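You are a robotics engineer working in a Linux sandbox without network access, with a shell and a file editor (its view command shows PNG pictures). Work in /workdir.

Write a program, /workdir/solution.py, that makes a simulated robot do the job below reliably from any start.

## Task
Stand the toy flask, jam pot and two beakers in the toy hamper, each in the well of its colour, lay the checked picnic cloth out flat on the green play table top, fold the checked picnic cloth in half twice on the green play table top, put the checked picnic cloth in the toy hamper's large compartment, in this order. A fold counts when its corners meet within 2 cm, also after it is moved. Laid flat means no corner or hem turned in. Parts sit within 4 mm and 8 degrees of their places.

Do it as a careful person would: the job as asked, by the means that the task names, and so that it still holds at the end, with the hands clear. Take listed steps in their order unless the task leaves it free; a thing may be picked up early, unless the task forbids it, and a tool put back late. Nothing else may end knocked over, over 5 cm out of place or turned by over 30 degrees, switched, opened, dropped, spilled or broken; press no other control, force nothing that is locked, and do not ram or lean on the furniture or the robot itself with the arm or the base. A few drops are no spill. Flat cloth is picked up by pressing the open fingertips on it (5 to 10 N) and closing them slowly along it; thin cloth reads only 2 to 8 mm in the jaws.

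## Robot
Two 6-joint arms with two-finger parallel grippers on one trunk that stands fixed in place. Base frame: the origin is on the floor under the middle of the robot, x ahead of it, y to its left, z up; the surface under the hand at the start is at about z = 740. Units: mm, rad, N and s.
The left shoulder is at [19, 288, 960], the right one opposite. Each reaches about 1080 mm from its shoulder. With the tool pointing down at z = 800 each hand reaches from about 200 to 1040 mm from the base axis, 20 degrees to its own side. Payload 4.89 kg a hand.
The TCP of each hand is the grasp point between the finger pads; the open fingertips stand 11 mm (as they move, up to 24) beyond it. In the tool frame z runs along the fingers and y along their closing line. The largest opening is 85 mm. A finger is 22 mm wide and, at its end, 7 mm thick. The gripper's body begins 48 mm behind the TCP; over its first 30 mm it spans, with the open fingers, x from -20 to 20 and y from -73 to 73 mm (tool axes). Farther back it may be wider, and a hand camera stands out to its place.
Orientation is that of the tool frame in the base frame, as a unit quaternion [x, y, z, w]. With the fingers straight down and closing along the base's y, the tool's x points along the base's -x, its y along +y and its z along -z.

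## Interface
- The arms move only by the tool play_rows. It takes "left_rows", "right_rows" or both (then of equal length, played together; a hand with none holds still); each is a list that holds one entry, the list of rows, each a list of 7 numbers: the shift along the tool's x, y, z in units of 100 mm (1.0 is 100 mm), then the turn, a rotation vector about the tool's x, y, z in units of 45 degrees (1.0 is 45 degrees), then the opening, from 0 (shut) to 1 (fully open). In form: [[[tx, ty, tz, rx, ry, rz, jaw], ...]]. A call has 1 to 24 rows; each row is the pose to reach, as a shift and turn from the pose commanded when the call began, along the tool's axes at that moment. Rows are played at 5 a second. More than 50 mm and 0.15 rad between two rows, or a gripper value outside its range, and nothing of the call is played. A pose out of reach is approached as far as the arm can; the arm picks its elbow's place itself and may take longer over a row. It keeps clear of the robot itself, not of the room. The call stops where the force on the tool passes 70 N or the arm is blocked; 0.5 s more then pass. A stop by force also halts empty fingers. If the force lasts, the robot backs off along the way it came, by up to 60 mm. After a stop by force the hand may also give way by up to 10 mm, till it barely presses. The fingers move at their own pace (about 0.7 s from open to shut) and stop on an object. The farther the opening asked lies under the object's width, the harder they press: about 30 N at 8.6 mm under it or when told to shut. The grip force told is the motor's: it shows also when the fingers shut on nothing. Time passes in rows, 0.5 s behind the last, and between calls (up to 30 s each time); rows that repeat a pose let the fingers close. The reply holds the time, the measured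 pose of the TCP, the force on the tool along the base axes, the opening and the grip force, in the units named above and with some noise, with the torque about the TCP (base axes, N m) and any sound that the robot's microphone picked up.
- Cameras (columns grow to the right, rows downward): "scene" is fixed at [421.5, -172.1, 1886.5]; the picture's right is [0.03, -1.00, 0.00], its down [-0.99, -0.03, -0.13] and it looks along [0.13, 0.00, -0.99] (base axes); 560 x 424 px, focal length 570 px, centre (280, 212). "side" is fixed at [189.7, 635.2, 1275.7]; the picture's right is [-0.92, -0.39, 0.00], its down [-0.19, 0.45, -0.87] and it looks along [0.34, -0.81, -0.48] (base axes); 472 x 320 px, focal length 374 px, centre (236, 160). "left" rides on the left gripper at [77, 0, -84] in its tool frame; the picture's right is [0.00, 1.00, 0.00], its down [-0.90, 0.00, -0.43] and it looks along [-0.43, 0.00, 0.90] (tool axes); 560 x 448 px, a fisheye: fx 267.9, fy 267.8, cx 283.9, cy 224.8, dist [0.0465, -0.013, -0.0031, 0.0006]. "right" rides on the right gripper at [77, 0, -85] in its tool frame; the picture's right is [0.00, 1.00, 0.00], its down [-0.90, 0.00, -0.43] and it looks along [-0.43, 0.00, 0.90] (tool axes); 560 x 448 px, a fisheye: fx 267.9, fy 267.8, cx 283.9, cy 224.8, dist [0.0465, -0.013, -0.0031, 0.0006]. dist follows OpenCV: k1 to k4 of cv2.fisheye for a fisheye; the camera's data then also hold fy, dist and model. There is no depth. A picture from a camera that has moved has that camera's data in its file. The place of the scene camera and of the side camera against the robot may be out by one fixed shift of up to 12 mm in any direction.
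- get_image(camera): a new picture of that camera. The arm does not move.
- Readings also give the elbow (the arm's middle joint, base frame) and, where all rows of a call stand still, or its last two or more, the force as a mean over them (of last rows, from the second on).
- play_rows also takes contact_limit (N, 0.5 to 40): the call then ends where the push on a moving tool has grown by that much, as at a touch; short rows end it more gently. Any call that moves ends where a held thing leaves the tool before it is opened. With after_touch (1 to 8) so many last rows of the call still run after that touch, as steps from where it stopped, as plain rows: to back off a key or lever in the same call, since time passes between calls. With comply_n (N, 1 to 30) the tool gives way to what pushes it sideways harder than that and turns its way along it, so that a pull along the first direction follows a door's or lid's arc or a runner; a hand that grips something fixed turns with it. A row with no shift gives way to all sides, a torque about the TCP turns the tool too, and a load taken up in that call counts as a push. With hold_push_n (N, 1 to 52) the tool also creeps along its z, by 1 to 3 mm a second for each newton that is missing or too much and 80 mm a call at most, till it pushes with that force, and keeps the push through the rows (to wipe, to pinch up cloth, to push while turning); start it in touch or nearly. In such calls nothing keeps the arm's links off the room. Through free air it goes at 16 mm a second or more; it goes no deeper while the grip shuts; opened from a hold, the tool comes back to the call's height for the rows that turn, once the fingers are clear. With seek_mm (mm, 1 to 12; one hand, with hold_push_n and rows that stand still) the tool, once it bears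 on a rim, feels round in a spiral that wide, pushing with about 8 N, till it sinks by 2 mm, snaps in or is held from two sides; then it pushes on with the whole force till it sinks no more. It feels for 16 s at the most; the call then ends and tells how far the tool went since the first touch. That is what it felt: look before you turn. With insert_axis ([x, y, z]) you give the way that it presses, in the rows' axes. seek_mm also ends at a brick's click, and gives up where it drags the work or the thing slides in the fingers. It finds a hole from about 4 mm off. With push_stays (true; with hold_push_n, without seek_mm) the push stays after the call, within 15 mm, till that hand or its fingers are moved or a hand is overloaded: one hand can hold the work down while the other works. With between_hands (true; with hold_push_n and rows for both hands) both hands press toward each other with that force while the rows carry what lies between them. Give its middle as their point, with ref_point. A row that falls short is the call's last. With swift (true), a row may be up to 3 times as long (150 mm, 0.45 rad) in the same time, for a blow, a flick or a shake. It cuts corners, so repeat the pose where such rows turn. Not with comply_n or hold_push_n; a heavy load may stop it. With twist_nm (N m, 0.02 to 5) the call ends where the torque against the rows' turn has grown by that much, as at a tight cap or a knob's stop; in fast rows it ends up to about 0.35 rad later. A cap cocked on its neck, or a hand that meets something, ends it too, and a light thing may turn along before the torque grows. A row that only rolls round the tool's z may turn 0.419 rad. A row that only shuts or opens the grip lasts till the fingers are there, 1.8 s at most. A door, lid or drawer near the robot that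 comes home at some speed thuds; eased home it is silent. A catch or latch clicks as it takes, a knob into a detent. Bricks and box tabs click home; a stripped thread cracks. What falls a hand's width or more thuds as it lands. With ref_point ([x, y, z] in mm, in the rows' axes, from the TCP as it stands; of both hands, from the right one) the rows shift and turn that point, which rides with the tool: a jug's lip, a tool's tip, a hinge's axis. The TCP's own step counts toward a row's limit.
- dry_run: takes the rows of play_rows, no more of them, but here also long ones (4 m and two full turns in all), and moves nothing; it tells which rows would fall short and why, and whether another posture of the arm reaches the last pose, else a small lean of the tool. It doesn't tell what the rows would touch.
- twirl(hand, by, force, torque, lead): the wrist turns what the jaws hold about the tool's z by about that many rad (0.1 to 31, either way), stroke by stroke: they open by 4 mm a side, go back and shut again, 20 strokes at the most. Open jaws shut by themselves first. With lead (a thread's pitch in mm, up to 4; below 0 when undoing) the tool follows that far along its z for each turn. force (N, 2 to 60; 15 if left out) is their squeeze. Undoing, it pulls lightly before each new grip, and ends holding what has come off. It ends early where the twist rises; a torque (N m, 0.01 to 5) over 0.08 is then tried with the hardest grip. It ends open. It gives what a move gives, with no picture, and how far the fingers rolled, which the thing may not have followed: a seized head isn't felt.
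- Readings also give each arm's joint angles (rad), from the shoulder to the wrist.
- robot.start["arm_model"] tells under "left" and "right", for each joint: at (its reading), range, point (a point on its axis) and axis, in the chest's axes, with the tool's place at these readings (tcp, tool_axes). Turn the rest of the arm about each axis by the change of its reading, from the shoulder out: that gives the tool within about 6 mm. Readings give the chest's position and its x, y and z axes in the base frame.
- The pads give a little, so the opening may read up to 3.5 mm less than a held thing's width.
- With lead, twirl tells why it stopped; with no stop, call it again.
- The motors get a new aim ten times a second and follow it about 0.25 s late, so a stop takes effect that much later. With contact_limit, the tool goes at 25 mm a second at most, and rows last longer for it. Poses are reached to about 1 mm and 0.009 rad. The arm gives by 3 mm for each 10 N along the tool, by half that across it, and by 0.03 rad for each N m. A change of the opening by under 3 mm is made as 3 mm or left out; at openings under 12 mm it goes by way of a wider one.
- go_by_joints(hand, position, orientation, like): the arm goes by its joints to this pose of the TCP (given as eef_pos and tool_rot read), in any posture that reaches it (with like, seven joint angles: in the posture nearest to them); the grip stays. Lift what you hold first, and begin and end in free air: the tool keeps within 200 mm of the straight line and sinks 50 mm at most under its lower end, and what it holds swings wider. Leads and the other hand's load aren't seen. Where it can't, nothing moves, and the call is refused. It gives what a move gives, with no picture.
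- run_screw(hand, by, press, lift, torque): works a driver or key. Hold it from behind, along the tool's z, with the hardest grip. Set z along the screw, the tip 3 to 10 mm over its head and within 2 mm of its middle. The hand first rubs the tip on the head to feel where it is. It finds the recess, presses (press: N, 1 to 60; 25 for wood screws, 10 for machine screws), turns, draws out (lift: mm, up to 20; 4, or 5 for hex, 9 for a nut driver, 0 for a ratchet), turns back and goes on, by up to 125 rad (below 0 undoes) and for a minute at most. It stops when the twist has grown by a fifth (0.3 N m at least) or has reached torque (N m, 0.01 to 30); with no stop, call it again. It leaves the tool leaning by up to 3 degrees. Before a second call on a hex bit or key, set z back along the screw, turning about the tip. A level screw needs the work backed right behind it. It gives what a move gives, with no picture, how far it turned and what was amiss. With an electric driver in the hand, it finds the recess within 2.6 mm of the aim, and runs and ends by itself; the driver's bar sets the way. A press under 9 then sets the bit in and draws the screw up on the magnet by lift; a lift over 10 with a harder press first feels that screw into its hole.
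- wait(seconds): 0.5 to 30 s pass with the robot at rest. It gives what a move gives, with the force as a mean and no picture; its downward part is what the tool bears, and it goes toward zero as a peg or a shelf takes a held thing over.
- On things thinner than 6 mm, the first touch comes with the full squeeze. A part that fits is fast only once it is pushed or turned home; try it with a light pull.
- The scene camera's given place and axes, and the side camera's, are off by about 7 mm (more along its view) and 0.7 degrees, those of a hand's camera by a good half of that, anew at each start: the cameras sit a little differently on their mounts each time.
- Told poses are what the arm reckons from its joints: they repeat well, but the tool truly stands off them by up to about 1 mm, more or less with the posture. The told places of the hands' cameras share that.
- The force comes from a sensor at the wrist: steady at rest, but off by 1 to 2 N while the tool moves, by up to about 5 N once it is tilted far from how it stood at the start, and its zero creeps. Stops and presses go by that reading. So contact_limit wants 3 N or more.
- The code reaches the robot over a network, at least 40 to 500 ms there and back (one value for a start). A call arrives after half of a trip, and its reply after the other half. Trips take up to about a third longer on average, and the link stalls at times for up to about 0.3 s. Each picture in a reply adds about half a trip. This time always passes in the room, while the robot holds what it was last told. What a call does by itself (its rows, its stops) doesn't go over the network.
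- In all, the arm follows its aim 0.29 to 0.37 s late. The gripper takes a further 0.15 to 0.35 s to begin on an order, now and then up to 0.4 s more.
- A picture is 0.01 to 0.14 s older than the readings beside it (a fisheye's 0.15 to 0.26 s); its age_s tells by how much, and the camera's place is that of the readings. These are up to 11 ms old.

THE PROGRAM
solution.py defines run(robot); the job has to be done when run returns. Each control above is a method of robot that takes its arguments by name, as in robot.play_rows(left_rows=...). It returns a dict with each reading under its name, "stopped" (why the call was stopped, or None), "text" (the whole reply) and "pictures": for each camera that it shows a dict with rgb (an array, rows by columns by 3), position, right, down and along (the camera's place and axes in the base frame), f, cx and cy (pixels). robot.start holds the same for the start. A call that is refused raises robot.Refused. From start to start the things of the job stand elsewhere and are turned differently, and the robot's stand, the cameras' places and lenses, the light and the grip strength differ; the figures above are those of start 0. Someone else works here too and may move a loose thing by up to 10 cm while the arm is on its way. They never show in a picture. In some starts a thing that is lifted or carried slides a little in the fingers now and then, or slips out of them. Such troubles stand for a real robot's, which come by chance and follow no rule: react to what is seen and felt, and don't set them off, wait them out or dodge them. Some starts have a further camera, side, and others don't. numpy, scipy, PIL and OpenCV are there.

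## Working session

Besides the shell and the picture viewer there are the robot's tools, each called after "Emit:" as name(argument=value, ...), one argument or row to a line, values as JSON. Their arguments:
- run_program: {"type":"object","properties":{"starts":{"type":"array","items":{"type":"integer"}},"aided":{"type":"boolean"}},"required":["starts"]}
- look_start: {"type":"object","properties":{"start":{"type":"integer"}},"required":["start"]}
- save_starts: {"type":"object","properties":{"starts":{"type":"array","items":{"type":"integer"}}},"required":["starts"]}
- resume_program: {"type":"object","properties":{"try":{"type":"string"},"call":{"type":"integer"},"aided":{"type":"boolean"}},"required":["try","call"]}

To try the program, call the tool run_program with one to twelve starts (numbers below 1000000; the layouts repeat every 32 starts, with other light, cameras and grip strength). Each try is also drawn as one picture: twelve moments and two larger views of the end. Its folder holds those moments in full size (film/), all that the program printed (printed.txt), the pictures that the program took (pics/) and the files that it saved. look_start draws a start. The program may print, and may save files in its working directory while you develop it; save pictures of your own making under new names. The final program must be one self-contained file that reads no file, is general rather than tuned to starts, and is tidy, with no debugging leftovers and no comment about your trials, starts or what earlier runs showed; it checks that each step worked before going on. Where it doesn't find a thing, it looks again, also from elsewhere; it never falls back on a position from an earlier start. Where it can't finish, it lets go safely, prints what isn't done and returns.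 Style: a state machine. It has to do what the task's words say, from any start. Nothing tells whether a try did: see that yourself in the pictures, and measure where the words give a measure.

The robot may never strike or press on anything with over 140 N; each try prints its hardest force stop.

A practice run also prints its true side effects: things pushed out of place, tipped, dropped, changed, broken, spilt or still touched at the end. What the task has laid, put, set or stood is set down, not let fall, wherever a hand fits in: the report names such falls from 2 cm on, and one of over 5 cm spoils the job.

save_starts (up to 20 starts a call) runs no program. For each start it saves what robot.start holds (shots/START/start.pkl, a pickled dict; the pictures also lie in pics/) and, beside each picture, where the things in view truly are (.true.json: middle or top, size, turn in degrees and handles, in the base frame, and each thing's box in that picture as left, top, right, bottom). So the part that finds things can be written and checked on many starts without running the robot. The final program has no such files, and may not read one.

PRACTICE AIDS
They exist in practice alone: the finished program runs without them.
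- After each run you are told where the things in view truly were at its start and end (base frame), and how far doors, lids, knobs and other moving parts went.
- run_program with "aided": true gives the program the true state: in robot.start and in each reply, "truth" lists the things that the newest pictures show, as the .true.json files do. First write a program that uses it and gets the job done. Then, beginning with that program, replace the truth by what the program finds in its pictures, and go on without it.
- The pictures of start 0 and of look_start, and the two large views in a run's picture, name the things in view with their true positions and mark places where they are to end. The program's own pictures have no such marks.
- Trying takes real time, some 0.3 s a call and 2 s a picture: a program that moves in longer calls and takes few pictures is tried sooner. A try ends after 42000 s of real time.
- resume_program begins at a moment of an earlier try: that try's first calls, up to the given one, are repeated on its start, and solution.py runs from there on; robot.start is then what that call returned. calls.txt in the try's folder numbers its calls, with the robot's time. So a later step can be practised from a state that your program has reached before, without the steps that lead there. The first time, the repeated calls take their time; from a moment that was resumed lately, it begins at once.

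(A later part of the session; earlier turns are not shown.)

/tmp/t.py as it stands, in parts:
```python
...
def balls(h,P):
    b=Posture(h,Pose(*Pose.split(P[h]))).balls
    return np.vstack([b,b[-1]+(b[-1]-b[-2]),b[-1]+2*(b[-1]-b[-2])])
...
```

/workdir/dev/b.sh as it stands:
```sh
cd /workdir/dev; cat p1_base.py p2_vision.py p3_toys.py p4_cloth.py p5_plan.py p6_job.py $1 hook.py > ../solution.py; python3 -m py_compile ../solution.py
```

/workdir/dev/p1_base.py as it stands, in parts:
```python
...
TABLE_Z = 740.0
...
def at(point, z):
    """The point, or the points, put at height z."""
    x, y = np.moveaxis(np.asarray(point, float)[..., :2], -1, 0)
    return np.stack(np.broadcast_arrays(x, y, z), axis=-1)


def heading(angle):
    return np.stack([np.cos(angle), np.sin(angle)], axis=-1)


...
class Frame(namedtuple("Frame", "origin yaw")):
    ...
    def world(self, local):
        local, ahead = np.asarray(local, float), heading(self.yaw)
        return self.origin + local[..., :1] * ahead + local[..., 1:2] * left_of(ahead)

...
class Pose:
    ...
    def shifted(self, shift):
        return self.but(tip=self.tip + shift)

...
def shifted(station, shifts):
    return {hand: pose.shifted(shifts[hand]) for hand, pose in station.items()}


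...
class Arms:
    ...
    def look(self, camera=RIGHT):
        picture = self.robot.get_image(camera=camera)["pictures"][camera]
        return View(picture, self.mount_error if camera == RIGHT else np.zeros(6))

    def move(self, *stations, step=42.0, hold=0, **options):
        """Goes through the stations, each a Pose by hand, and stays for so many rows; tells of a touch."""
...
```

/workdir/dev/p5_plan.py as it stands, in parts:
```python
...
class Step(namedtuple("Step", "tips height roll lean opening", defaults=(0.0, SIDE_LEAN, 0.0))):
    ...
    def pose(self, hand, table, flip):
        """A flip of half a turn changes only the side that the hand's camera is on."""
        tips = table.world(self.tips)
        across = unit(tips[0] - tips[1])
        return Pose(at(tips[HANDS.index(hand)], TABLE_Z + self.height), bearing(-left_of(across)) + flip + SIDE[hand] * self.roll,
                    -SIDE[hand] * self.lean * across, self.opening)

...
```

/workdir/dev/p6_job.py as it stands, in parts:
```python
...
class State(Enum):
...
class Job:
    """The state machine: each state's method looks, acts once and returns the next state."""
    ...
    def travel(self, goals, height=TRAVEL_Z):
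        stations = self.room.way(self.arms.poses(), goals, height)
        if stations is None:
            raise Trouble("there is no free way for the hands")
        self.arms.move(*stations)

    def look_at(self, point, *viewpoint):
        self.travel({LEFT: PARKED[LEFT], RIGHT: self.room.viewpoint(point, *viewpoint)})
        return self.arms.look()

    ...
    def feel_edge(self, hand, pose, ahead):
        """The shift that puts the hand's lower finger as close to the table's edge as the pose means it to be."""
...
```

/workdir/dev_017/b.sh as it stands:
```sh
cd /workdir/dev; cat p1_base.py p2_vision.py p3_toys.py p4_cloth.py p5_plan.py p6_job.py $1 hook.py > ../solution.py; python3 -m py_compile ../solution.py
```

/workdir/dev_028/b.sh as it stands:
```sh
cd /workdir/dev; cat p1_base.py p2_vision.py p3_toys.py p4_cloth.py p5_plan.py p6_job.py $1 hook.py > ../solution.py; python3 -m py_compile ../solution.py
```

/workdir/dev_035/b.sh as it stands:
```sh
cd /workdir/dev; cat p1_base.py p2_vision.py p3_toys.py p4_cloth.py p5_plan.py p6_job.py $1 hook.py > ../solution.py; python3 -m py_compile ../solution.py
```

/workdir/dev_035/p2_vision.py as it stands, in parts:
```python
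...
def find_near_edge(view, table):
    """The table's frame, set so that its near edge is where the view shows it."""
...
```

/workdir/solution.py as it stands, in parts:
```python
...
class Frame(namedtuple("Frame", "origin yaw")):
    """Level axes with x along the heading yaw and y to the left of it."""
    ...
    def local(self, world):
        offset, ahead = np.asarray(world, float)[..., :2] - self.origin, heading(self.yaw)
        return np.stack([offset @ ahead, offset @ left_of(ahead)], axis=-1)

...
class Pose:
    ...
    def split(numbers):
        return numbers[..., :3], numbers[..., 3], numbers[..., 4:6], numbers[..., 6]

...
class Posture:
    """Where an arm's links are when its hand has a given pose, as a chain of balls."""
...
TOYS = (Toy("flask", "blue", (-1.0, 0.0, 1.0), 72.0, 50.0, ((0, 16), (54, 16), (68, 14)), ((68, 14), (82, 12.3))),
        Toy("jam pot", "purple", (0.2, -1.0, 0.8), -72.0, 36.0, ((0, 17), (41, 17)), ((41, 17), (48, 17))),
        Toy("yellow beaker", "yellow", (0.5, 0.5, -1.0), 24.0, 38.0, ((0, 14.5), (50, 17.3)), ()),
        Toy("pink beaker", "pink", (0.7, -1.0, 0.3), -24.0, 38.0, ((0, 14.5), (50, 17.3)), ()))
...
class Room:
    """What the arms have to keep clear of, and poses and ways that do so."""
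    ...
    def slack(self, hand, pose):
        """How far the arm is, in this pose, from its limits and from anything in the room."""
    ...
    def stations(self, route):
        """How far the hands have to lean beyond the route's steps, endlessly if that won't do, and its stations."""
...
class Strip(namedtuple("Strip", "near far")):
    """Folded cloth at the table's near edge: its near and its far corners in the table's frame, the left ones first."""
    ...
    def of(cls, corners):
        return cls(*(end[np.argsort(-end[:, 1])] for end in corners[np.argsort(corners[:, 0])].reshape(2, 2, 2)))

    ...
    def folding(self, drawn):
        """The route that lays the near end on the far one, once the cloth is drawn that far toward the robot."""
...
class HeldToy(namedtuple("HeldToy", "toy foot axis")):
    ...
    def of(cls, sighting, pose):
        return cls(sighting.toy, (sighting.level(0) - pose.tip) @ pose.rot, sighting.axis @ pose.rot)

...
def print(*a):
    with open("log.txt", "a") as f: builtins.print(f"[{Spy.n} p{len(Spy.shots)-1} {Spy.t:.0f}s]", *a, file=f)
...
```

View /workdir/runs/037_start24/film.png

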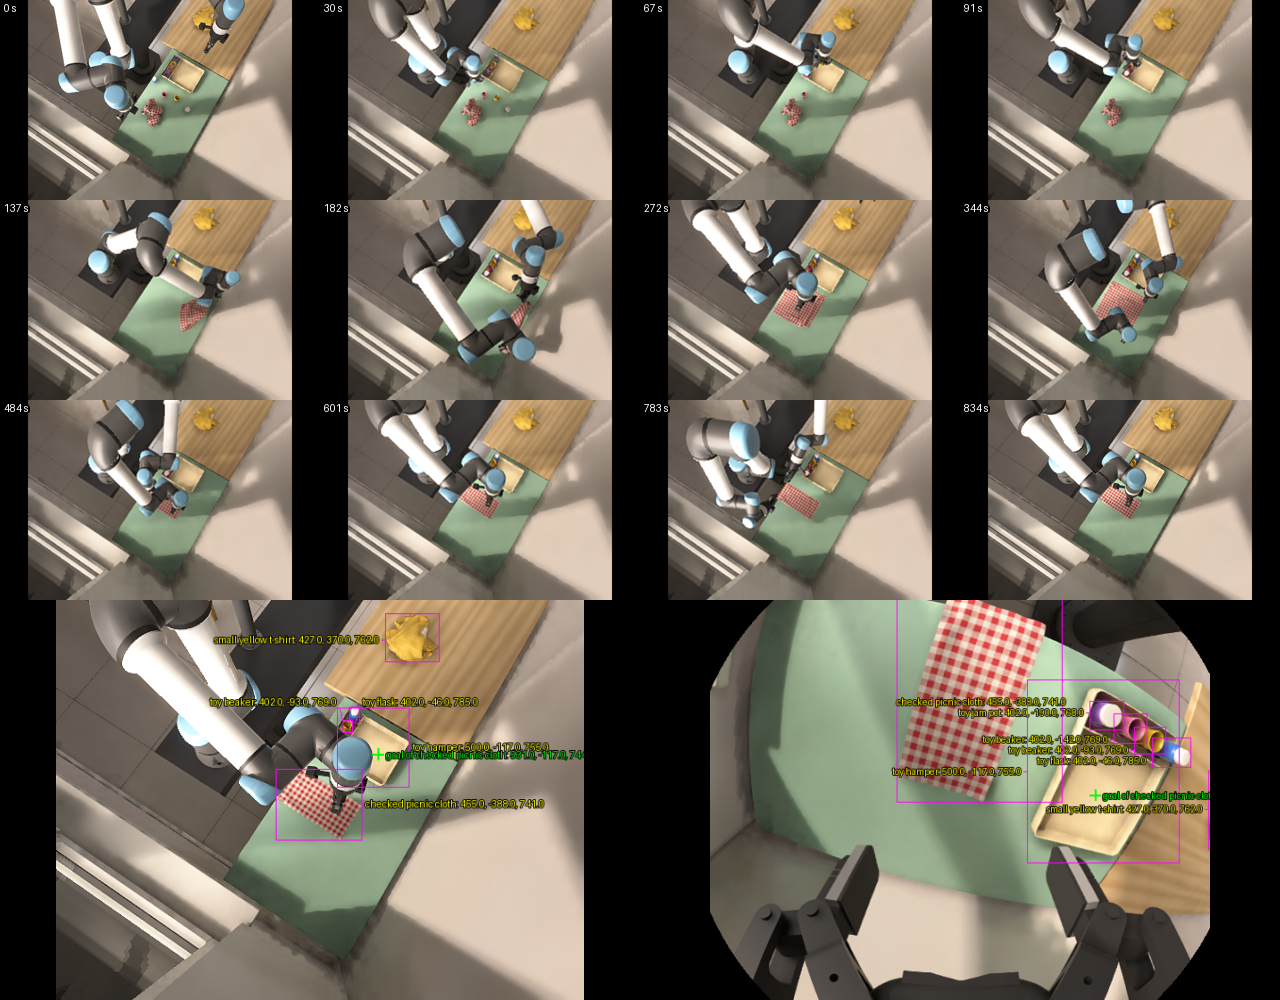

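```bash
cd /workdir/dev; ls ../runs/037_start24/film | tail -4; python3 - <<'EOF'
from PIL import Image
import glob
a=Image.open(glob.glob('/workdir/runs/037_start24/film/10_*')[0]); print(a.size)
w,h=a.size
a.crop((0,0,int(w*.75),int(h*.8))).resize((int(w*.75*2.2),int(h*.8*2.2)),Image.LANCZOS).save('m.png')
EOF
cat > t12.py <<'EOF'
exec(open('/workdir/solution.py').read())
names='f f f f f f cam camb h1 h2 h3 centre c2 second s2 first fa1 fa2 fa3 elbow ua0 ua1 ua2 ua3 ua4'.split()
for (hx,hy),y0,near in (((500,-117),-366,307),((500,83),-186,307)):
    room=Room(Frame(np.array([hx+75.,hy-268]),0.),Frame(np.array([hx,hy*1.]),0.)); room.stood=list(TOYS)
    c=room.table.local(np.array([(near,y0+74),(near,y0-74),(near+297,y0+74),(near+297,y0-74.)]))
    st=Strip.of(c)
    for drawn in (0,50):
        cost,r=room.stations(st.folding(drawn))
        print(hx,hy,drawn,cost)
    for h in HANDS:
        p=r.shut[3][h]; P=Posture(h,p); builtins.print(h,p.numbers,room.slack(h,p),{n:b.round().astype(int).tolist() for n,b in zip(names,P.balls) if n in('cam','centre','second','first','fa1','elbow')})
EOF
cd /tmp; python3 /workdir/dev/t12.py; cat log.txt; rm log.txt
```

```text
08_484s.png
09_601s.png
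10_783s.png
11_834s.png
(640, 400)
left [ 312.  -312.9  740.4   -3.1   -0.    -0.8   26. ] 4.592364704037646 {'cam': [389, -235, 816], 'centre': [312, -122, 926], 'second': [264, -61, 863], 'first': [370, 21, 863], 'fa1': [344, 54, 951], 'elbow': [268, 153, 1217]}
right [ 312.  -419.1  740.4    0.     0.     0.8   26. ] 4.592364704037646 {'cam': [235, -497, 816], 'centre': [312, -610, 926], 'second': [277, -545, 993], 'first': [159, -607, 993], 'fa1': [147, -584, 1088], 'elbow': [110, -515, 1371]}
left [ 312.  -132.9  740.4   -3.1   -0.    -0.8   26. ] 4.592364704037646 {'cam': [389, -55, 816], 'centre': [312, 58, 926], 'second': [245, 109, 873], 'first': [326, 216, 873], 'fa1': [319, 221, 970], 'elbow': [297, 239, 1263]}
right [ 309.5 -239.4  736.7    0.    -0.3    0.6   26. ] 8.408162881622793 {'cam': [269, -303, 846], 'centre': [390, -380, 948], 'second': [306, -354, 997], 'first': [268, -483, 997], 'fa1': [241, -475, 1090], 'elbow': [160, -450, 1372]}
[0 p314 0s] == SURVEY
[6 p317 11s] cal 12 [-0.  0.  0.] [0. 0. 0.] [750.  33.] -0.0 rms 0.02
[6 p317 11s] == STAND_TOYS
[8 p318 14s] == STAND_TOYS
[12 p320 20s] take flask lean 0.0 [0. 0. 0.] 1.0
[16 p322 25s] hamper [ 0.5 -0. ] False [[0.0, -0.1], [0.0, 0.0], [0.1, 0.0]]
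[16 p322 25s] slid [ 0.6  0.  -0.8] 0.0
[18 p322 28s] set flask [ 0.   0.  -1.3]
[20 p323 30s] in well flask 0.7 0.95
[20 p323 30s] == STAND_TOYS
[24 p325 36s] take jam pot lean 0.0 [-0. -0.  0.] 0.99
[28 p327 40s] hamper [ 0.5 -4.5] False [[0.0, -0.0], [-0.0, -0.1], [-0.0, -0.0]]
[28 p327 40s] slid [ 0.5 -0.  -0.9] 0.0
[30 p327 44s] set jam pot [-0.   0.  -1.3]
[32 p328 46s] in well jam pot 0.5 0.97
[32 p328 46s] == STAND_TOYS
[36 p330 51s] take yellow beaker lean 0.0 [ 0. -0.  0.] 1.0
[40 p332 55s] hamper [ 0.5 -0. ] False [[0.0, -0.0], [-0.0, 0.0]]
[40 p332 55s] slid [ 0.9  0.1 -1.5] 0.0
[42 p332 59s] set yellow beaker [-0.   0.  -1.3]
[44 p333 61s] in well yellow beaker 0.8 0.94
[44 p333 61s] == STAND_TOYS
[48 p335 67s] take pink beaker lean 0.0 [-0.  -0.1  0. ] 1.0
[52 p337 72s] hamper [ 0.5 -0. ] False [[0.1, 0.0]]
[52 p337 72s] slid [ 0.8  0.1 -1.6] 0.0
[54 p337 76s] set pink beaker [-0.   0.  -1.3]
[56 p338 78s] in well pink beaker 0.8 0.93
[56 p338 78s] == STAND_TOYS
[56 p338 78s] == LAY_FLAT
[58 p339 81s] SEE  share 0.22 True [161. 157. 117. 124.] unev 15.5
[58 p339 81s] CHOSE [('?', 86, 1.0)] d 0 merit 0.7 cost 0.8 swing -1.9 lead 119 out [46] of [('?', 1.0), ('?', 0.0), ('?', 0.0), ('?', 0.0), ('?', 0.0), ('?', 0.0)]
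[60 p339 92s] pinched [('r', 2.0, 5.0, 0.0, 0.1)]
[66 p339 115s] == LAY_FLAT
[68 p340 119s] SEE  share 0.44 True [384. 172. 384. 172.] unev 138.7
[68 p340 119s] CHOSE [('?', 30, 0.8), ('?', 126, 0.0)] d 311 merit 1.0 cost 1.6 swing -0.3 lead -180 out [2, -73] of [('?', 0.8), ('?', 0.8), ('?', 0.0), ('?', 0.0)]
[70 p340 132s] pinched [('r', 2.0, 5.0, 0.0, 0.2), ('l', 2.0, 5.0, 0.0, 0.2)]
[73 p340 140s] stretched True 296 336 [2.0, 2.0]
[79 p340 158s] == LAY_FLAT
[81 p341 163s] SEE  share 0.80 True [293. 292. 293. 292.] unev 114.2
[81 p341 163s] CHOSE [('?', 89, 1.0), ('?', 90, 1.0)] d 291 merit 2.9 cost 1.2 swing 1.2 lead 90 out [0, 0] of [('?', 0.8), ('?', 1.0), ('?', 1.0), ('?', 0.3)]
[83 p341 175s] pinched [('r', 2.0, 5.0, 0.0, 0.0), ('l', 2.0, 5.0, 0.0, 0.0)]
[87 p341 185s] stretched True 267 304 [2.0, 2.0]
[93 p341 203s] == LAY_FLAT
[95 p342 208s] SEE  share 1.04 True [309. 291. 288. 293.] unev 13.8
[95 p342 208s] CHOSE [('?', 87, 1.0), ('?', 87, 1.0)] d 292 merit 2.9 cost 1.1 swing 0.1 lead 90 out [0, 0] of [('?', 0.2), ('?', 0.8), ('?', 1.0), ('?', 1.0), ('?', 1.0)]
[97 p342 220s] pinched [('r', 2.0, 5.0, 0.0, 0.0), ('l', 2.0, 5.0, 0.0, 0.0)]
[100 p342 228s] stretched True 268 336 [2.0, 2.0]
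[106 p342 246s] == LAY_FLAT
[108 p343 251s] SEE  share 0.52 True [147. 292. 147. 291.] unev 2.6
[108 p343 251s] CHOSE [('?', 93, 1.0), ('?', 89, 1.0)] d 291 merit 2.9 cost 1.1 swing -0.1 lead 90 out [-1, 0] of [('?', 1.0), ('?', 1.0), ('?', 1.0), ('?', 1.0)]
[110 p344 256s] moved? 0 0
[111 p344 263s] pinched [('r', 2.0, 5.0, 0.0, 0.0), ('l', 2.0, 5.0, 0.0, 0.0)]
[114 p344 271s] stretched True 269 275 [2.0, 2.0]
[120 p344 289s] == LAY_FLAT
[122 p345 294s] SEE  share 0.26 True [147. 146. 147. 145.] unev 2.2
[122 p345 294s] CHOSE [('?', 93, 1.0), ('?', 91, 1.0)] d 205 merit 2.2 cost 1.2 swing -0.8 lead -180 out [46, -45] of [('?', 1.0), ('?', 1.0), ('?', 1.0), ('?', 1.0)]
[124 p346 299s] moved? 0 0
[125 p346 306s] pinched [('r', 2.0, 5.0, 0.0, 0.2), ('l', 2.0, 6.1, 0.1, 0.2)]
[129 p346 318s] stretched True 273 336 [2.0, 2.0]
[135 p346 337s] == LAY_FLAT
[137 p347 341s] SEE  share 0.26 True [147. 145. 147. 145.] unev 1.9
[137 p347 341s] CHOSE [('?', 88, 1.0)] d 0 merit 0.7 cost 0.6 swing -0.2 lead 119 out [-45] of [('?', 1.0), ('?', 1.0), ('?', 1.0), ('?', 1.0)]
[139 p348 344s] moved? 0 0
[140 p348 352s] pinched [('r', 2.0, 5.0, 0.0, 0.1)]
[145 p348 373s] == LAY_FLAT
[147 p349 376s] SEE  share 0.44 True [382. 173. 382. 173.] unev 139.9
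[147 p349 376s] CHOSE [('?', 27, 0.8), ('?', 126, 0.0)] d 311 merit 1.0 cost 1.6 swing -0.3 lead -180 out [2, -73] of [('?', 0.8), ('?', 0.8), ('?', 0.0), ('?', 0.0)]
[149 p349 388s] pinched [('r', 2.0, 5.0, 0.0, 0.2), ('l', 2.0, 5.0, 0.0, 0.2)]
[152 p349 396s] stretched True 297 336 [2.0, 2.0]
[158 p349 414s] == LAY_FLAT
[160 p350 419s] SEE  share 0.80 True [293. 292. 293. 292.] unev 115.1
[160 p350 419s] CHOSE [('?', 89, 1.0), ('?', 90, 1.0)] d 291 merit 2.8 cost 1.4 swing 0.9 lead 75 out [0, 0] of [('?', 0.8), ('?', 1.0), ('?', 1.0), ('?', 0.3)]
[162 p350 431s] pinched [('r', 2.0, 5.0, 0.0, 0.0), ('l', 2.0, 5.0, 0.0, 0.0)]
[166 p350 440s] stretched True 266 336 [2.0, 2.0]
[172 p350 458s] == LAY_FLAT
[174 p351 463s] SEE  share 1.02 True [291. 292. 292. 291.] unev 2.3
[174 p351 463s] == FOLD_ONCE
[174 p351 463s] plan cost 0.5 swing -1.3 lead -180 [ 611. -261.] yaws [-0.2, -0.2] end leans [0.0, 0.0]
[176 p352 468s] moved? 0 0
[177 p352 476s] pinched [('l', 2.0, 6.0, 0.0, 0.0), ('r', 2.0, 6.0, 0.0, 0.0)]
[180 p352 487s] == FOLD_TWICE
[182 p353 492s] SEE  share 0.51 True [291. 147. 290. 147.] unev 2.8
[182 p353 492s] plan cost 1.1 swing -1.6 lead -180 [ 611. -189.] yaws [0.0, 0.0] end leans [0.1, 0.3]
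[184 p354 497s] moved? 0 0
[185 p354 505s] pinched [('l', 2.0, 7.1, 0.1, 0.3), ('r', 2.0, 9.3, 0.3, 0.3)]
[188 p354 517s] == PACK
[190 p355 521s] hamper [ 0.5 -0. ] False []
[192 p356 524s] SEE  share 0.26 True [146. 145. 146. 145.] unev 1.8
[192 p356 524s] plan cost 0.0 swing -0.0 lead 179 [721.  33.] yaws [-1.6, 1.6] end leans [0.0, 0.0]
[194 p357 529s] moved? 0 0
[195 p357 536s] pinched [('l', 2.0, 10.0, 0.0, 0.0), ('r', 2.0, 10.0, 0.0, 0.0)]
[200 p357 556s] == CHECK
[202 p358 560s] hamper [ 0.5 -0. ] False []
[202 p358 560s] in well flask 0.6 0.96
[202 p358 560s] in well jam pot 0.9 0.97
[202 p358 560s] in well yellow beaker 0.4 0.92
[202 p358 560s] in well pink beaker 0.6 0.93
[202 p358 560s] END  share 0.24 [140. 140. 139. 141.] unev 1.7
[203 p358 563s] real 292
[0 p-1 0s] 500 -117 0 0.3527318065925331
[0 p-1 0s] 500 -117 50 0.4025341781340351
[0 p-1 0s] 500 83 0 1.0440361544186203
[0 p-1 0s] 500 83 50 1.0843523599522171
```

View /workdir/dev/m.png

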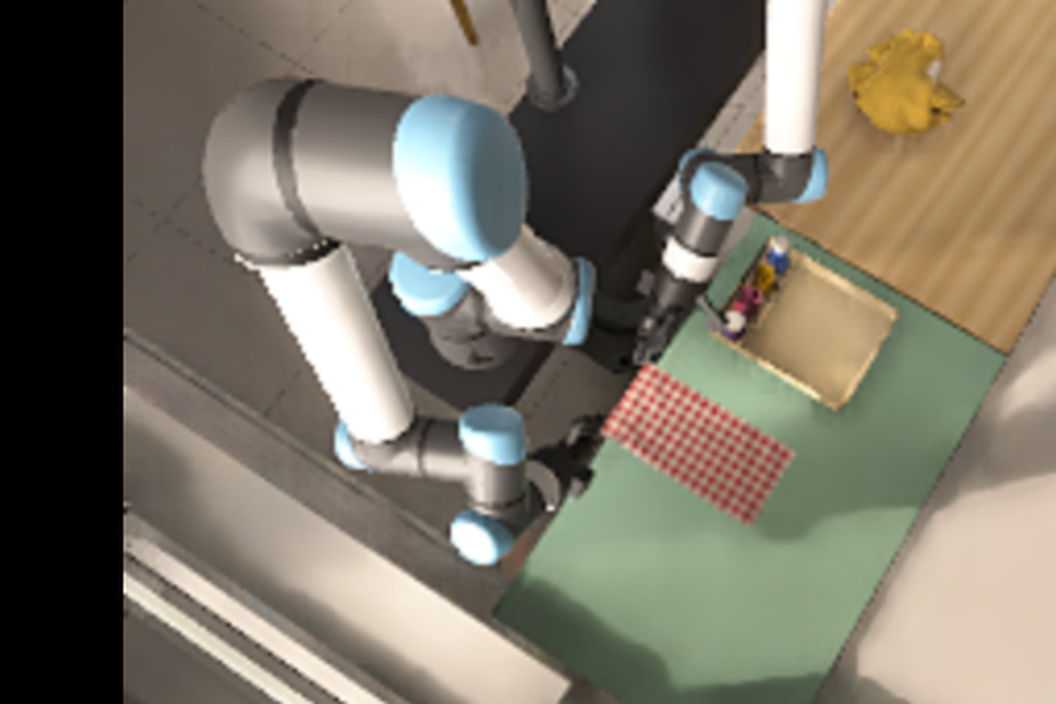

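```bash
cd /workdir/dev; rm -f /tmp/log.txt; cat > x11.py <<'EOF'

def _see(self):
    room, arms = self.room, self.arms
    room.table = find_near_edge(self.look_at(at(room.table.world((-150, 0)), TABLE_Z), 360), room.table)
    y0 = 18 if room.hamper.origin[1] < -50 else 0
    near = -268.5
    st = Strip.of(np.array([(near, y0 + 74), (near, y0 - 74), (near + 297, y0 + 74), (near + 297, y0 - 74.)]))
    cost, route = room.stations(st.folding(0))
    def tell(tag, pics=False):
        for h in HANDS:
            r = arms.readings; P = Posture(h, arms.pose(h))
            print(tag, h, arms.pose(h).numbers, "F", r[h + "_contact_force"], "M", r[h + "_moment"], "q", r[h + "_joint angles"], "elbow", r[h + "_elbow"], "model", P.balls[19], P.balls[15])
        if pics:
            for c in ("scene", "side", "left", "right"):
                with suppress(Exception): arms.look(c)
    ahead = at(heading(room.table.yaw), 0)
    above, beside = (shifted(s, dict.fromkeys(HANDS, -6 * ahead)) for s in route.enter[:2])
    self.travel(above); tell("above")
    for h in HANDS:
        print("touch", h, arms.move({h: beside[h]}, step=6, contact_limit=5))
    tell("beside", True)
    try:
        shifts = {hand: self.feel_edge(hand, route.enter[1][hand], ahead) for hand in HANDS}
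        b, under, *shut = (shifted(s, shifts) for s in (*route.enter[1:], *route.shut))
        arms.move(b, under, step=6); tell("under")
        for s in shut:
            arms.move(s); tell("shut")
    except Trouble as t:
        print(t); tell("stop", True)
    return State.DONE
Job.see_cloth = _see
EOF
sh b.sh x11.py
```

```text
(no output)
```

Emit:
run_program(
  starts=[24,2],
  aided=true,
)

```text
start 24: the program ran to its end; ended at 142 s after 89 calls; force stops 0; side effects: none; picture: runs/038_start24/film.png
truly, at the start (base frame, mm): toy flask middle [355.0, -280.0, 781.0], turned -99.0 degrees; toy beaker middle [560.0, -306.0, 765.0], turned -76.0 degrees; toy beaker middle [471.0, -333.0, 765.0], turned -63.0 degrees; toy jam pot middle [665.0, -337.0, 764.0], turned 173.0 degrees; checked picnic cloth middle [465.0, -483.0, 762.0], its own corners [[388.0, -485.0, 741.0], [413.0, -385.0, 741.0], [447.0, -454.0, 755.0], [470.0, -566.0, 741.0]], 21% lying open; green play table top top [575.0, -385.0, 740.0], turned 90.0 degrees; toy hamper's large compartment top [532.0, -117.0, 744.0], turned 90.0 degrees; toy hamper middle [500.0, -117.0, 755.0], turned -90.0 degrees
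truly, at the end (base frame, mm): toy flask middle [402.0, -46.0, 785.0], turned -103.0 degrees; toy beaker middle [403.0, -93.0, 769.0], turned -80.0 degrees; toy beaker middle [402.0, -142.0, 769.0], turned -64.0 degrees; toy jam pot middle [402.0, -189.0, 768.0], turned 173.0 degrees; checked picnic cloth middle [465.0, -483.0, 762.0], its own corners [[388.0, -485.0, 741.0], [413.0, -385.0, 741.0], [447.0, -454.0, 755.0], [470.0, -566.0, 741.0]], 21% lying open; green play table top top [575.0, -385.0, 740.0], turned 90.0 degrees; toy hamper's large compartment top [531.0, -117.0, 744.0], turned 90.0 degrees; small yellow t-shirt middle [427.0, 370.0, 762.0], its own corners (two of the hem, then the upper outer ends) [[376.0, 347.0, 743.0], [431.0, 376.0, 742.0], [459.0, 308.0, 741.0], [383.0, 485.0, 741.0]], the middle of its top edge [472.0, 405.0, 742.0], 22% lying open; toy hamper middle [500.0, -118.0, 755.0], turned -90.0 degrees

start 2: the program ran to its end; ended at 168 s after 92 calls; force stops 1, the hardest at 70 N; side effects: none; picture: runs/038_start2/film.png
truly, at the start (base frame, mm): toy flask middle [683.0, -126.0, 781.0], turned 132.0 degrees; toy beaker middle [592.0, -89.0, 765.0], turned 163.0 degrees; toy beaker middle [381.0, -66.0, 765.0], turned 7.0 degrees; toy jam pot middle [479.0, -95.0, 764.0], turned 16.0 degrees; checked picnic cloth middle [496.0, -244.0, 761.0], its own corners [[431.0, -256.0, 741.0], [406.0, -186.0, 741.0], [459.0, -204.0, 774.0], [534.0, -340.0, 741.0]], 20% lying open; green play table top top [575.0, -185.0, 740.0], turned 90.0 degrees; toy hamper's large compartment top [531.0, 83.0, 744.0], turned 90.0 degrees; toy hamper middle [500.0, 83.0, 755.0], turned -90.0 degrees
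truly, at the end (base frame, mm): toy flask middle [403.0, 156.0, 785.0], turned 132.0 degrees; toy beaker middle [403.0, 107.0, 769.0], turned 164.0 degrees; toy beaker middle [403.0, 59.0, 769.0], turned 3.0 degrees; toy jam pot middle [404.0, 11.0, 768.0], turned 9.0 degrees; checked picnic cloth middle [496.0, -244.0, 761.0], its own corners [[431.0, -256.0, 741.0], [406.0, -186.0, 741.0], [459.0, -204.0, 774.0], [534.0, -340.0, 741.0]], 20% lying open; green play table top top [575.0, -185.0, 740.0], turned 90.0 degrees; toy hamper's large compartment top [532.0, 83.0, 744.0], turned 90.0 degrees; small yellow t-shirt middle [426.0, 570.0, 762.0], its own corners (two of the hem, then the upper outer ends) [[376.0, 547.0, 743.0], [431.0, 576.0, 742.0], [459.0, 508.0, 741.0], [383.0, 685.0, 741.0]], the middle of its top edge [472.0, 605.0, 742.0], 22% lying open; toy hamper middle [500.0, 83.0, 755.0], turned -90.0 degrees
```

```bash
cd /workdir; for s in 24 2; do sed -n '/above left/,$p' runs/038_start$s/log.txt | grep -v "shut right" | sed -E 's/^\[[0-9]+ //; s/ +/ /g' | cut -c1-250 | head -24; done
```

```text
p28 118s] above left [ 304.6 -302.1 769.1 -3.1 0. -0.8 50. ] F [-1.2, -1.7, -1.3] M [0.1, -0.23, 0.09] q [0.909, 0.845, 0.0, 1.838, 3.367, 1.117, -2.063] elbow [250.1, 164.8, 1241.9] model [ 255.1 169.4 1242.3] [361.8 32.3 890.9]
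p28 118s] above right [ 304. -431.6 768.7 0. -0. 0.8 50. ] F [-0.4, 0.1, -1.0] M [0.05, -0.08, 0.01] q [-1.126, 0.14, 0.0, 2.59, 1.974, 1.26, -1.257] elbow [92.0, -470.1, 1380.8] model [ 85.5 -473.7 1380.8] [ 152.9 -615.3 1021.5]
p28 120s] touch left False
p28 122s] touch right False
p28 122s] beside left [ 303. -304.9 730.5 -3.1 -0.1 -0.5 50. ] F [-0.8, -0.8, -0.9] M [0.1, -0.16, 0.02] q [0.939, 0.843, 0.0, 1.681, 2.901, 1.194, -2.135] elbow [242.0, 160.1, 1243.1] model [ 247.2 164. 1242.9] [381.3 -19.3 923.4]
p28 122s] beside right [ 303.6 -430.7 735.4 -0. 0. 0.7 50. ] F [-0.3, 0.0, -0.6] M [0.0, -0.06, 0.02] q [-1.101, 0.206, 0.0, 2.662, 2.222, 1.271, -1.203] elbow [106.2, -493.9, 1376.0] model [ 99.2 -497.4 1376. ] [ 147. -591.8 998.6]
p32 126s] felt left True x 323.1 off 0.5 [-1.5, -0.7, -1.0]
p32 129s] felt right True x 323.5 off 0.5 [-1.4, -0.1, -0.5]
p32 132s] under left [ 309.1 -326.1 730. -3.1 -0.1 -0.5 50. ] F [-1.0, -0.3, -1.2] M [0.01, -0.17, 0.04] q [0.949, 0.876, 0.0, 1.604, 2.859, 1.196, -2.121] elbow [244.1, 151.0, 1231.8] model [ 249.7 154.5 1232.3] [389.9 -41.7 923.2]
p32 132s] under right [ 309.2 -409.5 737.6 0. 0. 0.8 50. ] F [0.0, -0.2, -1.4] M [0.13, -0.04, 0.04] q [-1.077, 0.258, 0.0, 2.641, 2.164, 1.225, -1.213] elbow [117.9, -511.9, 1371.0] model [ 111.5 -515.9 1370.8] [ 155.8 -598.3 990.1]
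p32 134s] ! 44.6 44.6 ['the left forearm leant on something, up to 39 N', 'stopped in row 3 (left hand): the arm was blocked; the commanded pose is now the measured one']
p32 134s] stopped in row 3 (left hand): the arm was blocked; the commanded pose is now the measured one
p32 134s] stop left [ 310.8 -324.7 743.9 -3.1 -0. -0.8 44. ] F [-1.0, -1.1, -1.8] M [0.01, -0.22, 0.07] q [0.929, 0.911, 0.0, 1.742, 3.309, 1.138, -2.066] elbow [256.0, 146.9, 1219.8] model [ 261.5 151.1 1220.2] [371.7 4. 874. ]
p32 134s] stop right [ 309.6 -411.9 739.1 0. 0. 0.8 44. ] F [-0.1, 0.0, -1.5] M [0.1, -0.05, 0.04] q [-1.079, 0.255, 0.0, 2.635, 2.154, 1.225, -1.215] elbow [116.9, -511.3, 1371.0] model [ 110.3 -514.3 1371.4] [ 156.2 -600.3 991.7]
p36 142s] Not done: lay the cloth out flat; fold the cloth in half; fold the cloth in half again; put the cloth in the hamper.
p36 142s] real 150
p25 109s] above left [ 305.8 -120.5 770. -3.1 -0. -0.8 50. ] F [-0.9, 0.9, 0.8] M [0.0, -0.12, 0.12] q [0.637, 0.682, 0.0, 2.327, 3.562, 0.949, -2.325] elbow [271.0, 255.1, 1289.8] model [ 275.6 260.7 1289.8] [317.3 229.9 901.2]
p25 109s] above right [ 304.6 -249.9 769.7 -0. -0.3 0.8 50. ] F [0.1, 0.5, 0.0] M [-0.04, -0.01, 0.02] q [-0.497, 0.185, 0.0, 2.611, 2.077, 1.051, -0.695] elbow [132.1, -450.8, 1377.9] model [ 128.1 -457.2 1377.9] [ 244.6 -520.7 1009. ]
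p25 111s] touch left False
p25 114s] ! 50.4 50.4 ['stopped in row 7 (right hand): the force on the tool passed its limit at 70 N (the readings are from after the']
p25 114s] While trying to see how the cloth lies: stopped in row 7 (right hand): the force on the tool passed its limit at 70 N (the readings are from after the stop); the commanded pose is now the measured one
p26 132s] above left [ 305. -121. 768.8 -3.1 -0. -0.8 50. ] F [-1.1, 0.7, 1.2] M [0.09, -0.15, 0.14] q [0.641, 0.682, 0.0, 2.323, 3.557, 0.956, -2.323] elbow [271.0, 254.2, 1290.0] model [ 274.8 259.8 1289.9] [317. 228.3 901.5]
p26 132s] above right [ 303.6 -249.2 769. 0. -0.3 0.8 50. ] F [1.1, 0.0, -0.4] M [0.03, 0.07, 0.11] q [-0.496, 0.188, 0.0, 2.611, 2.077, 1.051, -0.703] elbow [133.0, -451.8, 1377.0] model [ 129.9 -457.8 1377.5] [ 245.7 -520.3 1008.2]
p26 134s] touch left False
p26 136s] touch right True
p26 136s] beside left [ 304.3 -122.2 731.4 -3.1 -0.1 -0.5 50. ] F [-0.6, 0.9, 0.8] M [-0.03, -0.13, 0.1] q [0.7, 0.63, 0.0, 2.178, 3.07, 1.087, -2.379] elbow [247.0, 254.1, 1303.1] model [ 251.8 258.8 1303.3] [349.4 176.7 932.7]
p26 136s] beside right [ 302.8 -248.2 731.2 -0. -0.5 0.5 50. ] F [1.9, -0.2, 0.9] M [-0.04, 0.12, 0.11] q [-0.222, 0.312, 0.0, 2.489, 2.192, 1.239, -0.325] elbow [189.1, -441.9, 1364.0] model [ 187.9 -448.8 1364.3] [ 315. -477.4 994.5]
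p30 141s] felt left True x 322.4 off -1.1 [-1.4, 0.7, 0.5]
p30 143s] felt right True x 313.8 off -7.3 [1.0, -0.1, 0.7]
p30 146s] under left [ 307.6 -144.4 730.3 -3.1 -0.1 -0.5 50. ] F [-0.8, 1.0, 0.4] M [-0.08, -0.12, 0.1] q [0.733, 0.654, 0.0, 2.115, 3.046, 1.105, -2.346] elbow [248.0, 241.9, 1297.0] model [ 252.2 246.7 1297.1] [357.8 151.4 931.9]
p30 146s] under right [ 302.4 -225.7 730. -0. -0.4 0.5 50. ] F [0.9, -0.3, 0.8] M [-0.01, 0.03, 0.04] q [-0.19, 0.284, 0.0, 2.56, 2.334, 1.175, -0.293] elbow [179.2, -436.1, 1368.1] model [ 177.4 -442.6 1367.8] [ 289.9 -464.2 993. ]
p30 148s] shut left [ 309.7 -140. 738.8 -3.1 0. -0.8 44. ] F [-1.3, 0.6, 0.8] M [0.05, -0.17, 0.15] q [0.67, 0.789, 0.0, 2.255, 3.618, 0.974, -2.292] elbow [291.9, 227.0, 1259.0] model [ 296.5 232.4 1259.2] [326.4 208.7 869.1]
p30 149s] shut left [ 309.2 -136.6 739.9 -3.1 -0. -0.8 38. ] F [-1.1, 1.1, 0.9] M [0.01, -0.16, 0.14] q [0.663, 0.782, 0.0, 2.262, 3.608, 0.967, -2.297] elbow [292.1, 230.1, 1261.8] model [ 295.8 235.6 1261.7] [326. 212. 871.6]
p30 151s] shut left [ 309.5 -134.7 739.8 -3.2 -0. -0.8 32. ] F [-1.1, 1.2, 1.1] M [0.02, -0.15, 0.14] q [0.658, 0.784, 0.0, 2.267, 3.615, 0.96, -2.313] elbow [293.0, 231.0, 1260.9] model [ 297.5 236.6 1261. ] [325.6 214.9 870.6]
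p30 153s] shut left [ 308.6 -131.6 740.7 -3.1 0. -0.8 26. ] F [-1.0, 0.4, 0.9] M [0.08, -0.15, 0.13] q [0.66, 0.771, 0.0, 2.276, 3.604, 0.972, -2.307] elbow [290.0, 233.1, 1264.8] model [ 294.6 238.5 1264.4] [323.5 216.1 874.1]
p30 154s] shut left [ 308.8 -129.4 740.7 -3.1 -0. -0.8 20. ] F [-1.6, 1.2, 1.0] M [0.01, -0.2, 0.18] q [0.651, 0.775, 0.0, 2.281, 3.613, 0.96, -2.311] elbow [292.0, 234.2, 1263.9] model [ 296.6 239.6 1263.4] [322.9 219.6 872.8]
p30 156s] shut left [ 309.1 -127.1 740.8 -3.1 -0. -0.8 14. ] F [-1.1, 1.0, 1.0] M [0.03, -0.15, 0.15] q [0.646, 0.773, 0.0, 2.286, 3.615, 0.958, -2.314] elbow [293.1, 235.9, 1264.1] model [ 297.1 241. 1263.9] [322.3 222. 873.2]
p30 157s] shut left [ 309. -127.1 740.7 -3.2 -0. -0.8 14. ] F [-1.2, 1.2, 1.0] M [0.01, -0.16, 0.15] q [0.648, 0.771, 0.0, 2.286, 3.611, 0.963, -2.328] elbow [292.0, 235.9, 1265.1] model [ 296.1 241.2 1264.8] [322.3 221.4 874.2]
p30 158s] shut left [ 309.1 -122.2 741. -3.1 -0. -0.8 0. ] F [-1.2, 0.9, 0.9] M [0.02, -0.18, 0.15] q [0.635, 0.77, 0.0, 2.299, 3.616, 0.953, -2.325] elbow [294.0, 238.9, 1265.2] model [ 298. 244.1 1265. ] [320.9 227.3 874. ]
p30 168s] Not done: lay the cloth out flat; fold the cloth in half; fold the cloth in half again; put the cloth in the hamper.
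```

```bash
cd /workdir; ls runs/038_start24/pics | grep png | tail -5; python3 - <<'EOF'
from PIL import Image
import glob
f=sorted(glob.glob('/workdir/runs/038_start24/pics/*.png'))[-4:]
ims=[Image.open(x) for x in f if 'left' not in x]
W=sum(i.width for i in ims); m=Image.new('RGB',(W,448)); x=0
for i in ims: m.paste(i,(x,0)); x+=i.width
m.save('/workdir/dev/m.png')
EOF
```

```text
095_right.png
103_scene.png
104_side.png
105_left.png
106_right.png
```

View /workdir/dev/m.png

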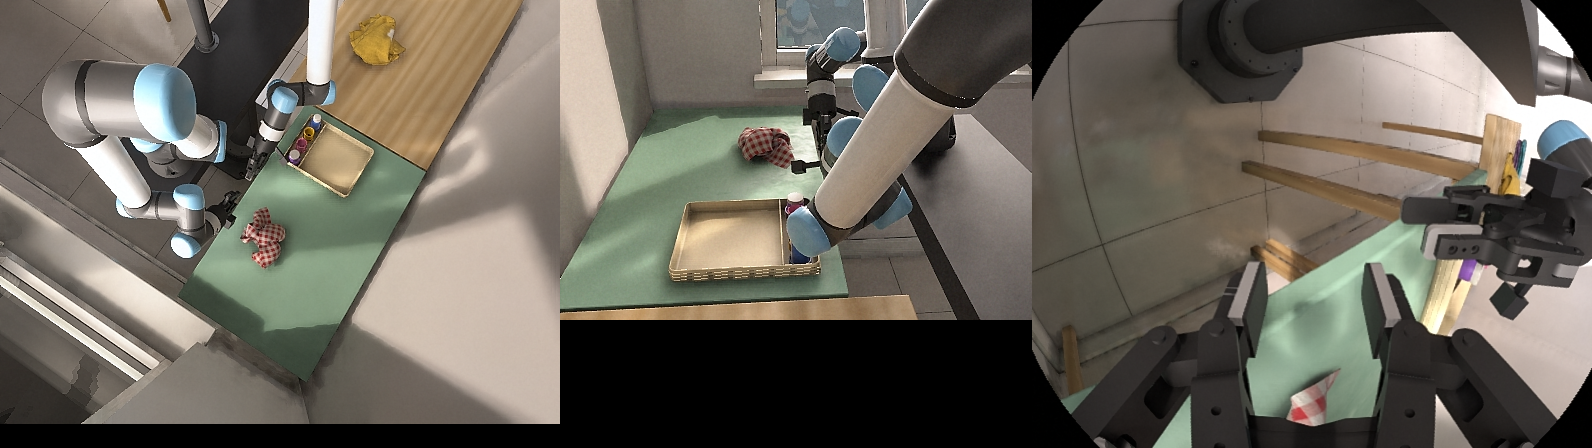

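```bash
cd /workdir/dev; cat p2_vision.py
```

```text
# ---------------------------------------------------------------------------------------- pictures

TABLE_CHROMA = np.array([-0.20, -0.14])
OWN_FINGERS = np.array([(0, 448), (70, 328), (125, 322), (165, 266), (206, 266), (206, 335), (188, 355), (215, 392),
                        (353, 392), (380, 355), (362, 335), (362, 266), (403, 266), (443, 322), (498, 328), (560, 440),
                        (560, 448)], np.int32)


def pick(layer, pixels, blend=cv2.INTER_LINEAR):
    """The layer's values at a row or a grid of pixels."""
    if not pixels.size:
        return np.zeros(pixels.shape[:-1] + layer.shape[2:])
    values = cv2.remap(np.asarray(layer, np.float32), pixels.reshape(len(pixels), -1, 2).astype(np.float32), None, blend)
    return values.reshape(pixels.shape[:-1] + layer.shape[2:])


class View:
    """One picture with its camera. Colours are judged against the table's green, which shows the cast."""

    def __init__(self, picture, mount_error):
        self.picture = picture
        self.fisheye = picture.get("model") == "fisheye"
        self.focal = np.array([picture["f"], picture.get("fy", picture["f"])])
        self.middle = np.array([picture["cx"], picture["cy"]]) - 0.5
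        self.remount(mount_error)
        self.rgb = np.asarray(picture["rgb"], np.float32)
        self.log = np.log(cv2.GaussianBlur(self.rgb, (0, 0), 0.7) + 4)
        red, blue = self.log[..., 0] - self.log[..., 1], self.log[..., 2] - self.log[..., 1]
        self.green = (red + blue < -0.17) & (red < -0.02) & (blue < -0.02)
        cast = [np.median(c[self.green]) for c in (red, blue)] - TABLE_CHROMA if self.green.sum() > 2000 else (0, 0)
        self.red, self.blue = red - np.float32(cast[0]), blue - np.float32(cast[1])
        self.white = ramp(self.red + self.blue, -0.22, -0.12) * ramp(-np.hypot(self.red, self.blue), -0.36, -0.24)
        self.clear = np.ones(red.shape, np.float32)
        if self.fisheye:
            self.clear = cv2.circle(0 * self.clear, tuple(int(c) for c in self.middle), 290, 1, -1)
            cv2.fillPoly(self.clear, [OWN_FINGERS], 0)

    def remount(self, error):
        """Corrects the camera's told place by a shift and a turn in its own axes."""
        axes = np.column_stack([self.picture[name] for name in ("right", "down", "along")])
        self.position = np.asarray(self.picture["position"]) + axes @ error[:3]
        self.axes = axes @ turn(error[3:])

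    def bend(self, angle):
        return np.polyval([*self.picture["dist"][::-1], 1.0], angle ** 2)

    def project(self, points):
        seen = (np.asarray(points, float) - self.position) @ self.axes
        if not self.fisheye:
            return self.middle + self.focal * seen[..., :2] / np.maximum(seen[..., 2:], 1.0)
        angle = np.arctan2(norm(seen[..., :2]), seen[..., 2])
        return self.middle + self.focal * unit(seen[..., :2]) * (angle * self.bend(np.minimum(angle, 1.4)))[..., None]

    def on_level(self, pixels, z):
        """The points at height z that the pixels show."""
        flat = (np.asarray(pixels, float) - self.middle) / self.focal
        if self.fisheye:
            angle = norm(flat)
            for _ in range(6):
                angle = norm(flat) / self.bend(angle)
            flat = unit(flat) * np.tan(np.minimum(angle, 1.5))[..., None]
        rays = at(flat, 1.0) @ self.axes.T
        return self.position + rays * ((z - self.position[2]) / np.minimum(rays[..., 2:], -1e-3))

    def sample(self, layers, points):
        """The values of the picture's layers at a grid of points."""
        pixels = self.project(points)
        return [pick(layer, pixels) for layer in layers]

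    def colour(self, name):
        """How surely, from 0 to 1, each pixel has the named colour."""
        red, blue = self.red, self.blue
        if name == "blue":
            return ramp(blue - red, 0.25, 0.55) * ramp(-red, 0.05, 0.15) * ramp(blue, 0.0, 0.15)
        if name == "yellow":
            return ramp(-blue, 0.33, 0.55) * ramp(red, -0.08, 0.0)
        if name == "purple":
            return ramp(blue, 0.1, 0.3) * ramp(red, -0.02, 0.06) * ramp(blue - red, 0.0, 0.08)
        if name == "straw":
            return ramp(red, -0.08, -0.02) * ramp(red, 0.35, 0.25) * ramp(-blue, 0.07, 0.14) * ramp(-blue, 0.6, 0.45)
        if name == "pink":
            return ramp(red, 0.05, 0.25) * ramp(blue - 0.22 * red, -0.02, 0.04) * ramp(red - blue, -0.04, 0.04)
        return ramp(red, 0.25, 0.45) * ramp(0.22 * red - np.abs(blue), -0.02, 0.04)


class Map:
    """A grid of points on a level; rows run along the frame's x and columns along its y."""

    def __init__(self, frame, half, pitch, z=TABLE_Z):
        self.frame, self.half, self.pitch = frame, np.asarray(half, float), pitch
        x, y = (np.arange(-h, h + pitch / 2, pitch) for h in self.half)
        self.points = at(frame.world(np.stack(np.meshgrid(x, y, indexing="ij"), axis=-1)), z)

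    def world(self, cells):
        return self.frame.world(np.asarray(cells, float) * self.pitch - self.half)

    def cells(self, points):
        return (self.frame.local(points) + self.half) / self.pitch


def find_rectangle(votes, grid, half, turns):
    """The frame of the rectangle of that size that gathers the most votes on the grid, or None."""
    size = tuple(int(2 * length / grid.pitch) | 1 for length in half[::-1])
    middle = tuple((np.array(votes.shape[::-1]) - 1) / 2)
    best = (0.2, None)
    for degrees in turns:
        turned = cv2.warpAffine(votes, cv2.getRotationMatrix2D(middle, -degrees, 1), votes.shape[::-1])
        scores = cv2.GaussianBlur(cv2.blur(turned, size, borderType=cv2.BORDER_CONSTANT), (0, 0), 1.5)
        _, score, _, cell = cv2.minMaxLoc(scores)
        if score > best[0]:
            frame = Frame(grid.world(middle[::-1]), grid.frame.yaw + np.radians(degrees))
            best = (score, Frame(frame.world((np.array(cell) - middle)[::-1] * grid.pitch), frame.yaw))
    return best[1]


def find_table(views):
    """The frame in the middle of the green table top, or None."""
    grid = Map(Frame(np.array([750.0, 0.0]), 0.0), (750, 1100), 5.0)
    green, clear = np.max([view.sample([view.green * view.clear, view.clear], grid.points) for view in views], axis=0)
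    return find_rectangle(2 * green - clear, grid, TABLE_HALF, np.arange(-30, 31, 1.0))


def find_near_edge(view, table):
    """The table's frame, set so that its near edge is where the view shows it."""
    grid = Map(Frame(table.world((-TABLE_HALF[0], table.local(view.position)[1])), table.yaw), (18, 240), 1.0)
    green, clear = view.sample([view.green, view.clear], grid.points)
    crisp = np.flatnonzero((green[:5].max(axis=0) < 0.5) & (green[-5:].min(axis=0) > 0.5) & (clear.min(axis=0) > 0.5))
    if len(crisp) < 100 or np.ptp(crisp) < 200:
        return table
    edge = grid.world(np.column_stack([np.sum(1 - green[:, crisp], axis=0) - 0.5, crisp]))
    along, point = cv2.fitLine(edge.astype(np.float32), cv2.DIST_HUBER, 0, 0.01, 0.01).reshape(2, 2).astype(float)
    seen = Frame(point, table.yaw + wrap(2 * (bearing(along) - table.yaw) - np.pi) / 2)
    return Frame(seen.world((TABLE_HALF[0], -table.local(point)[1])), seen.yaw)
```

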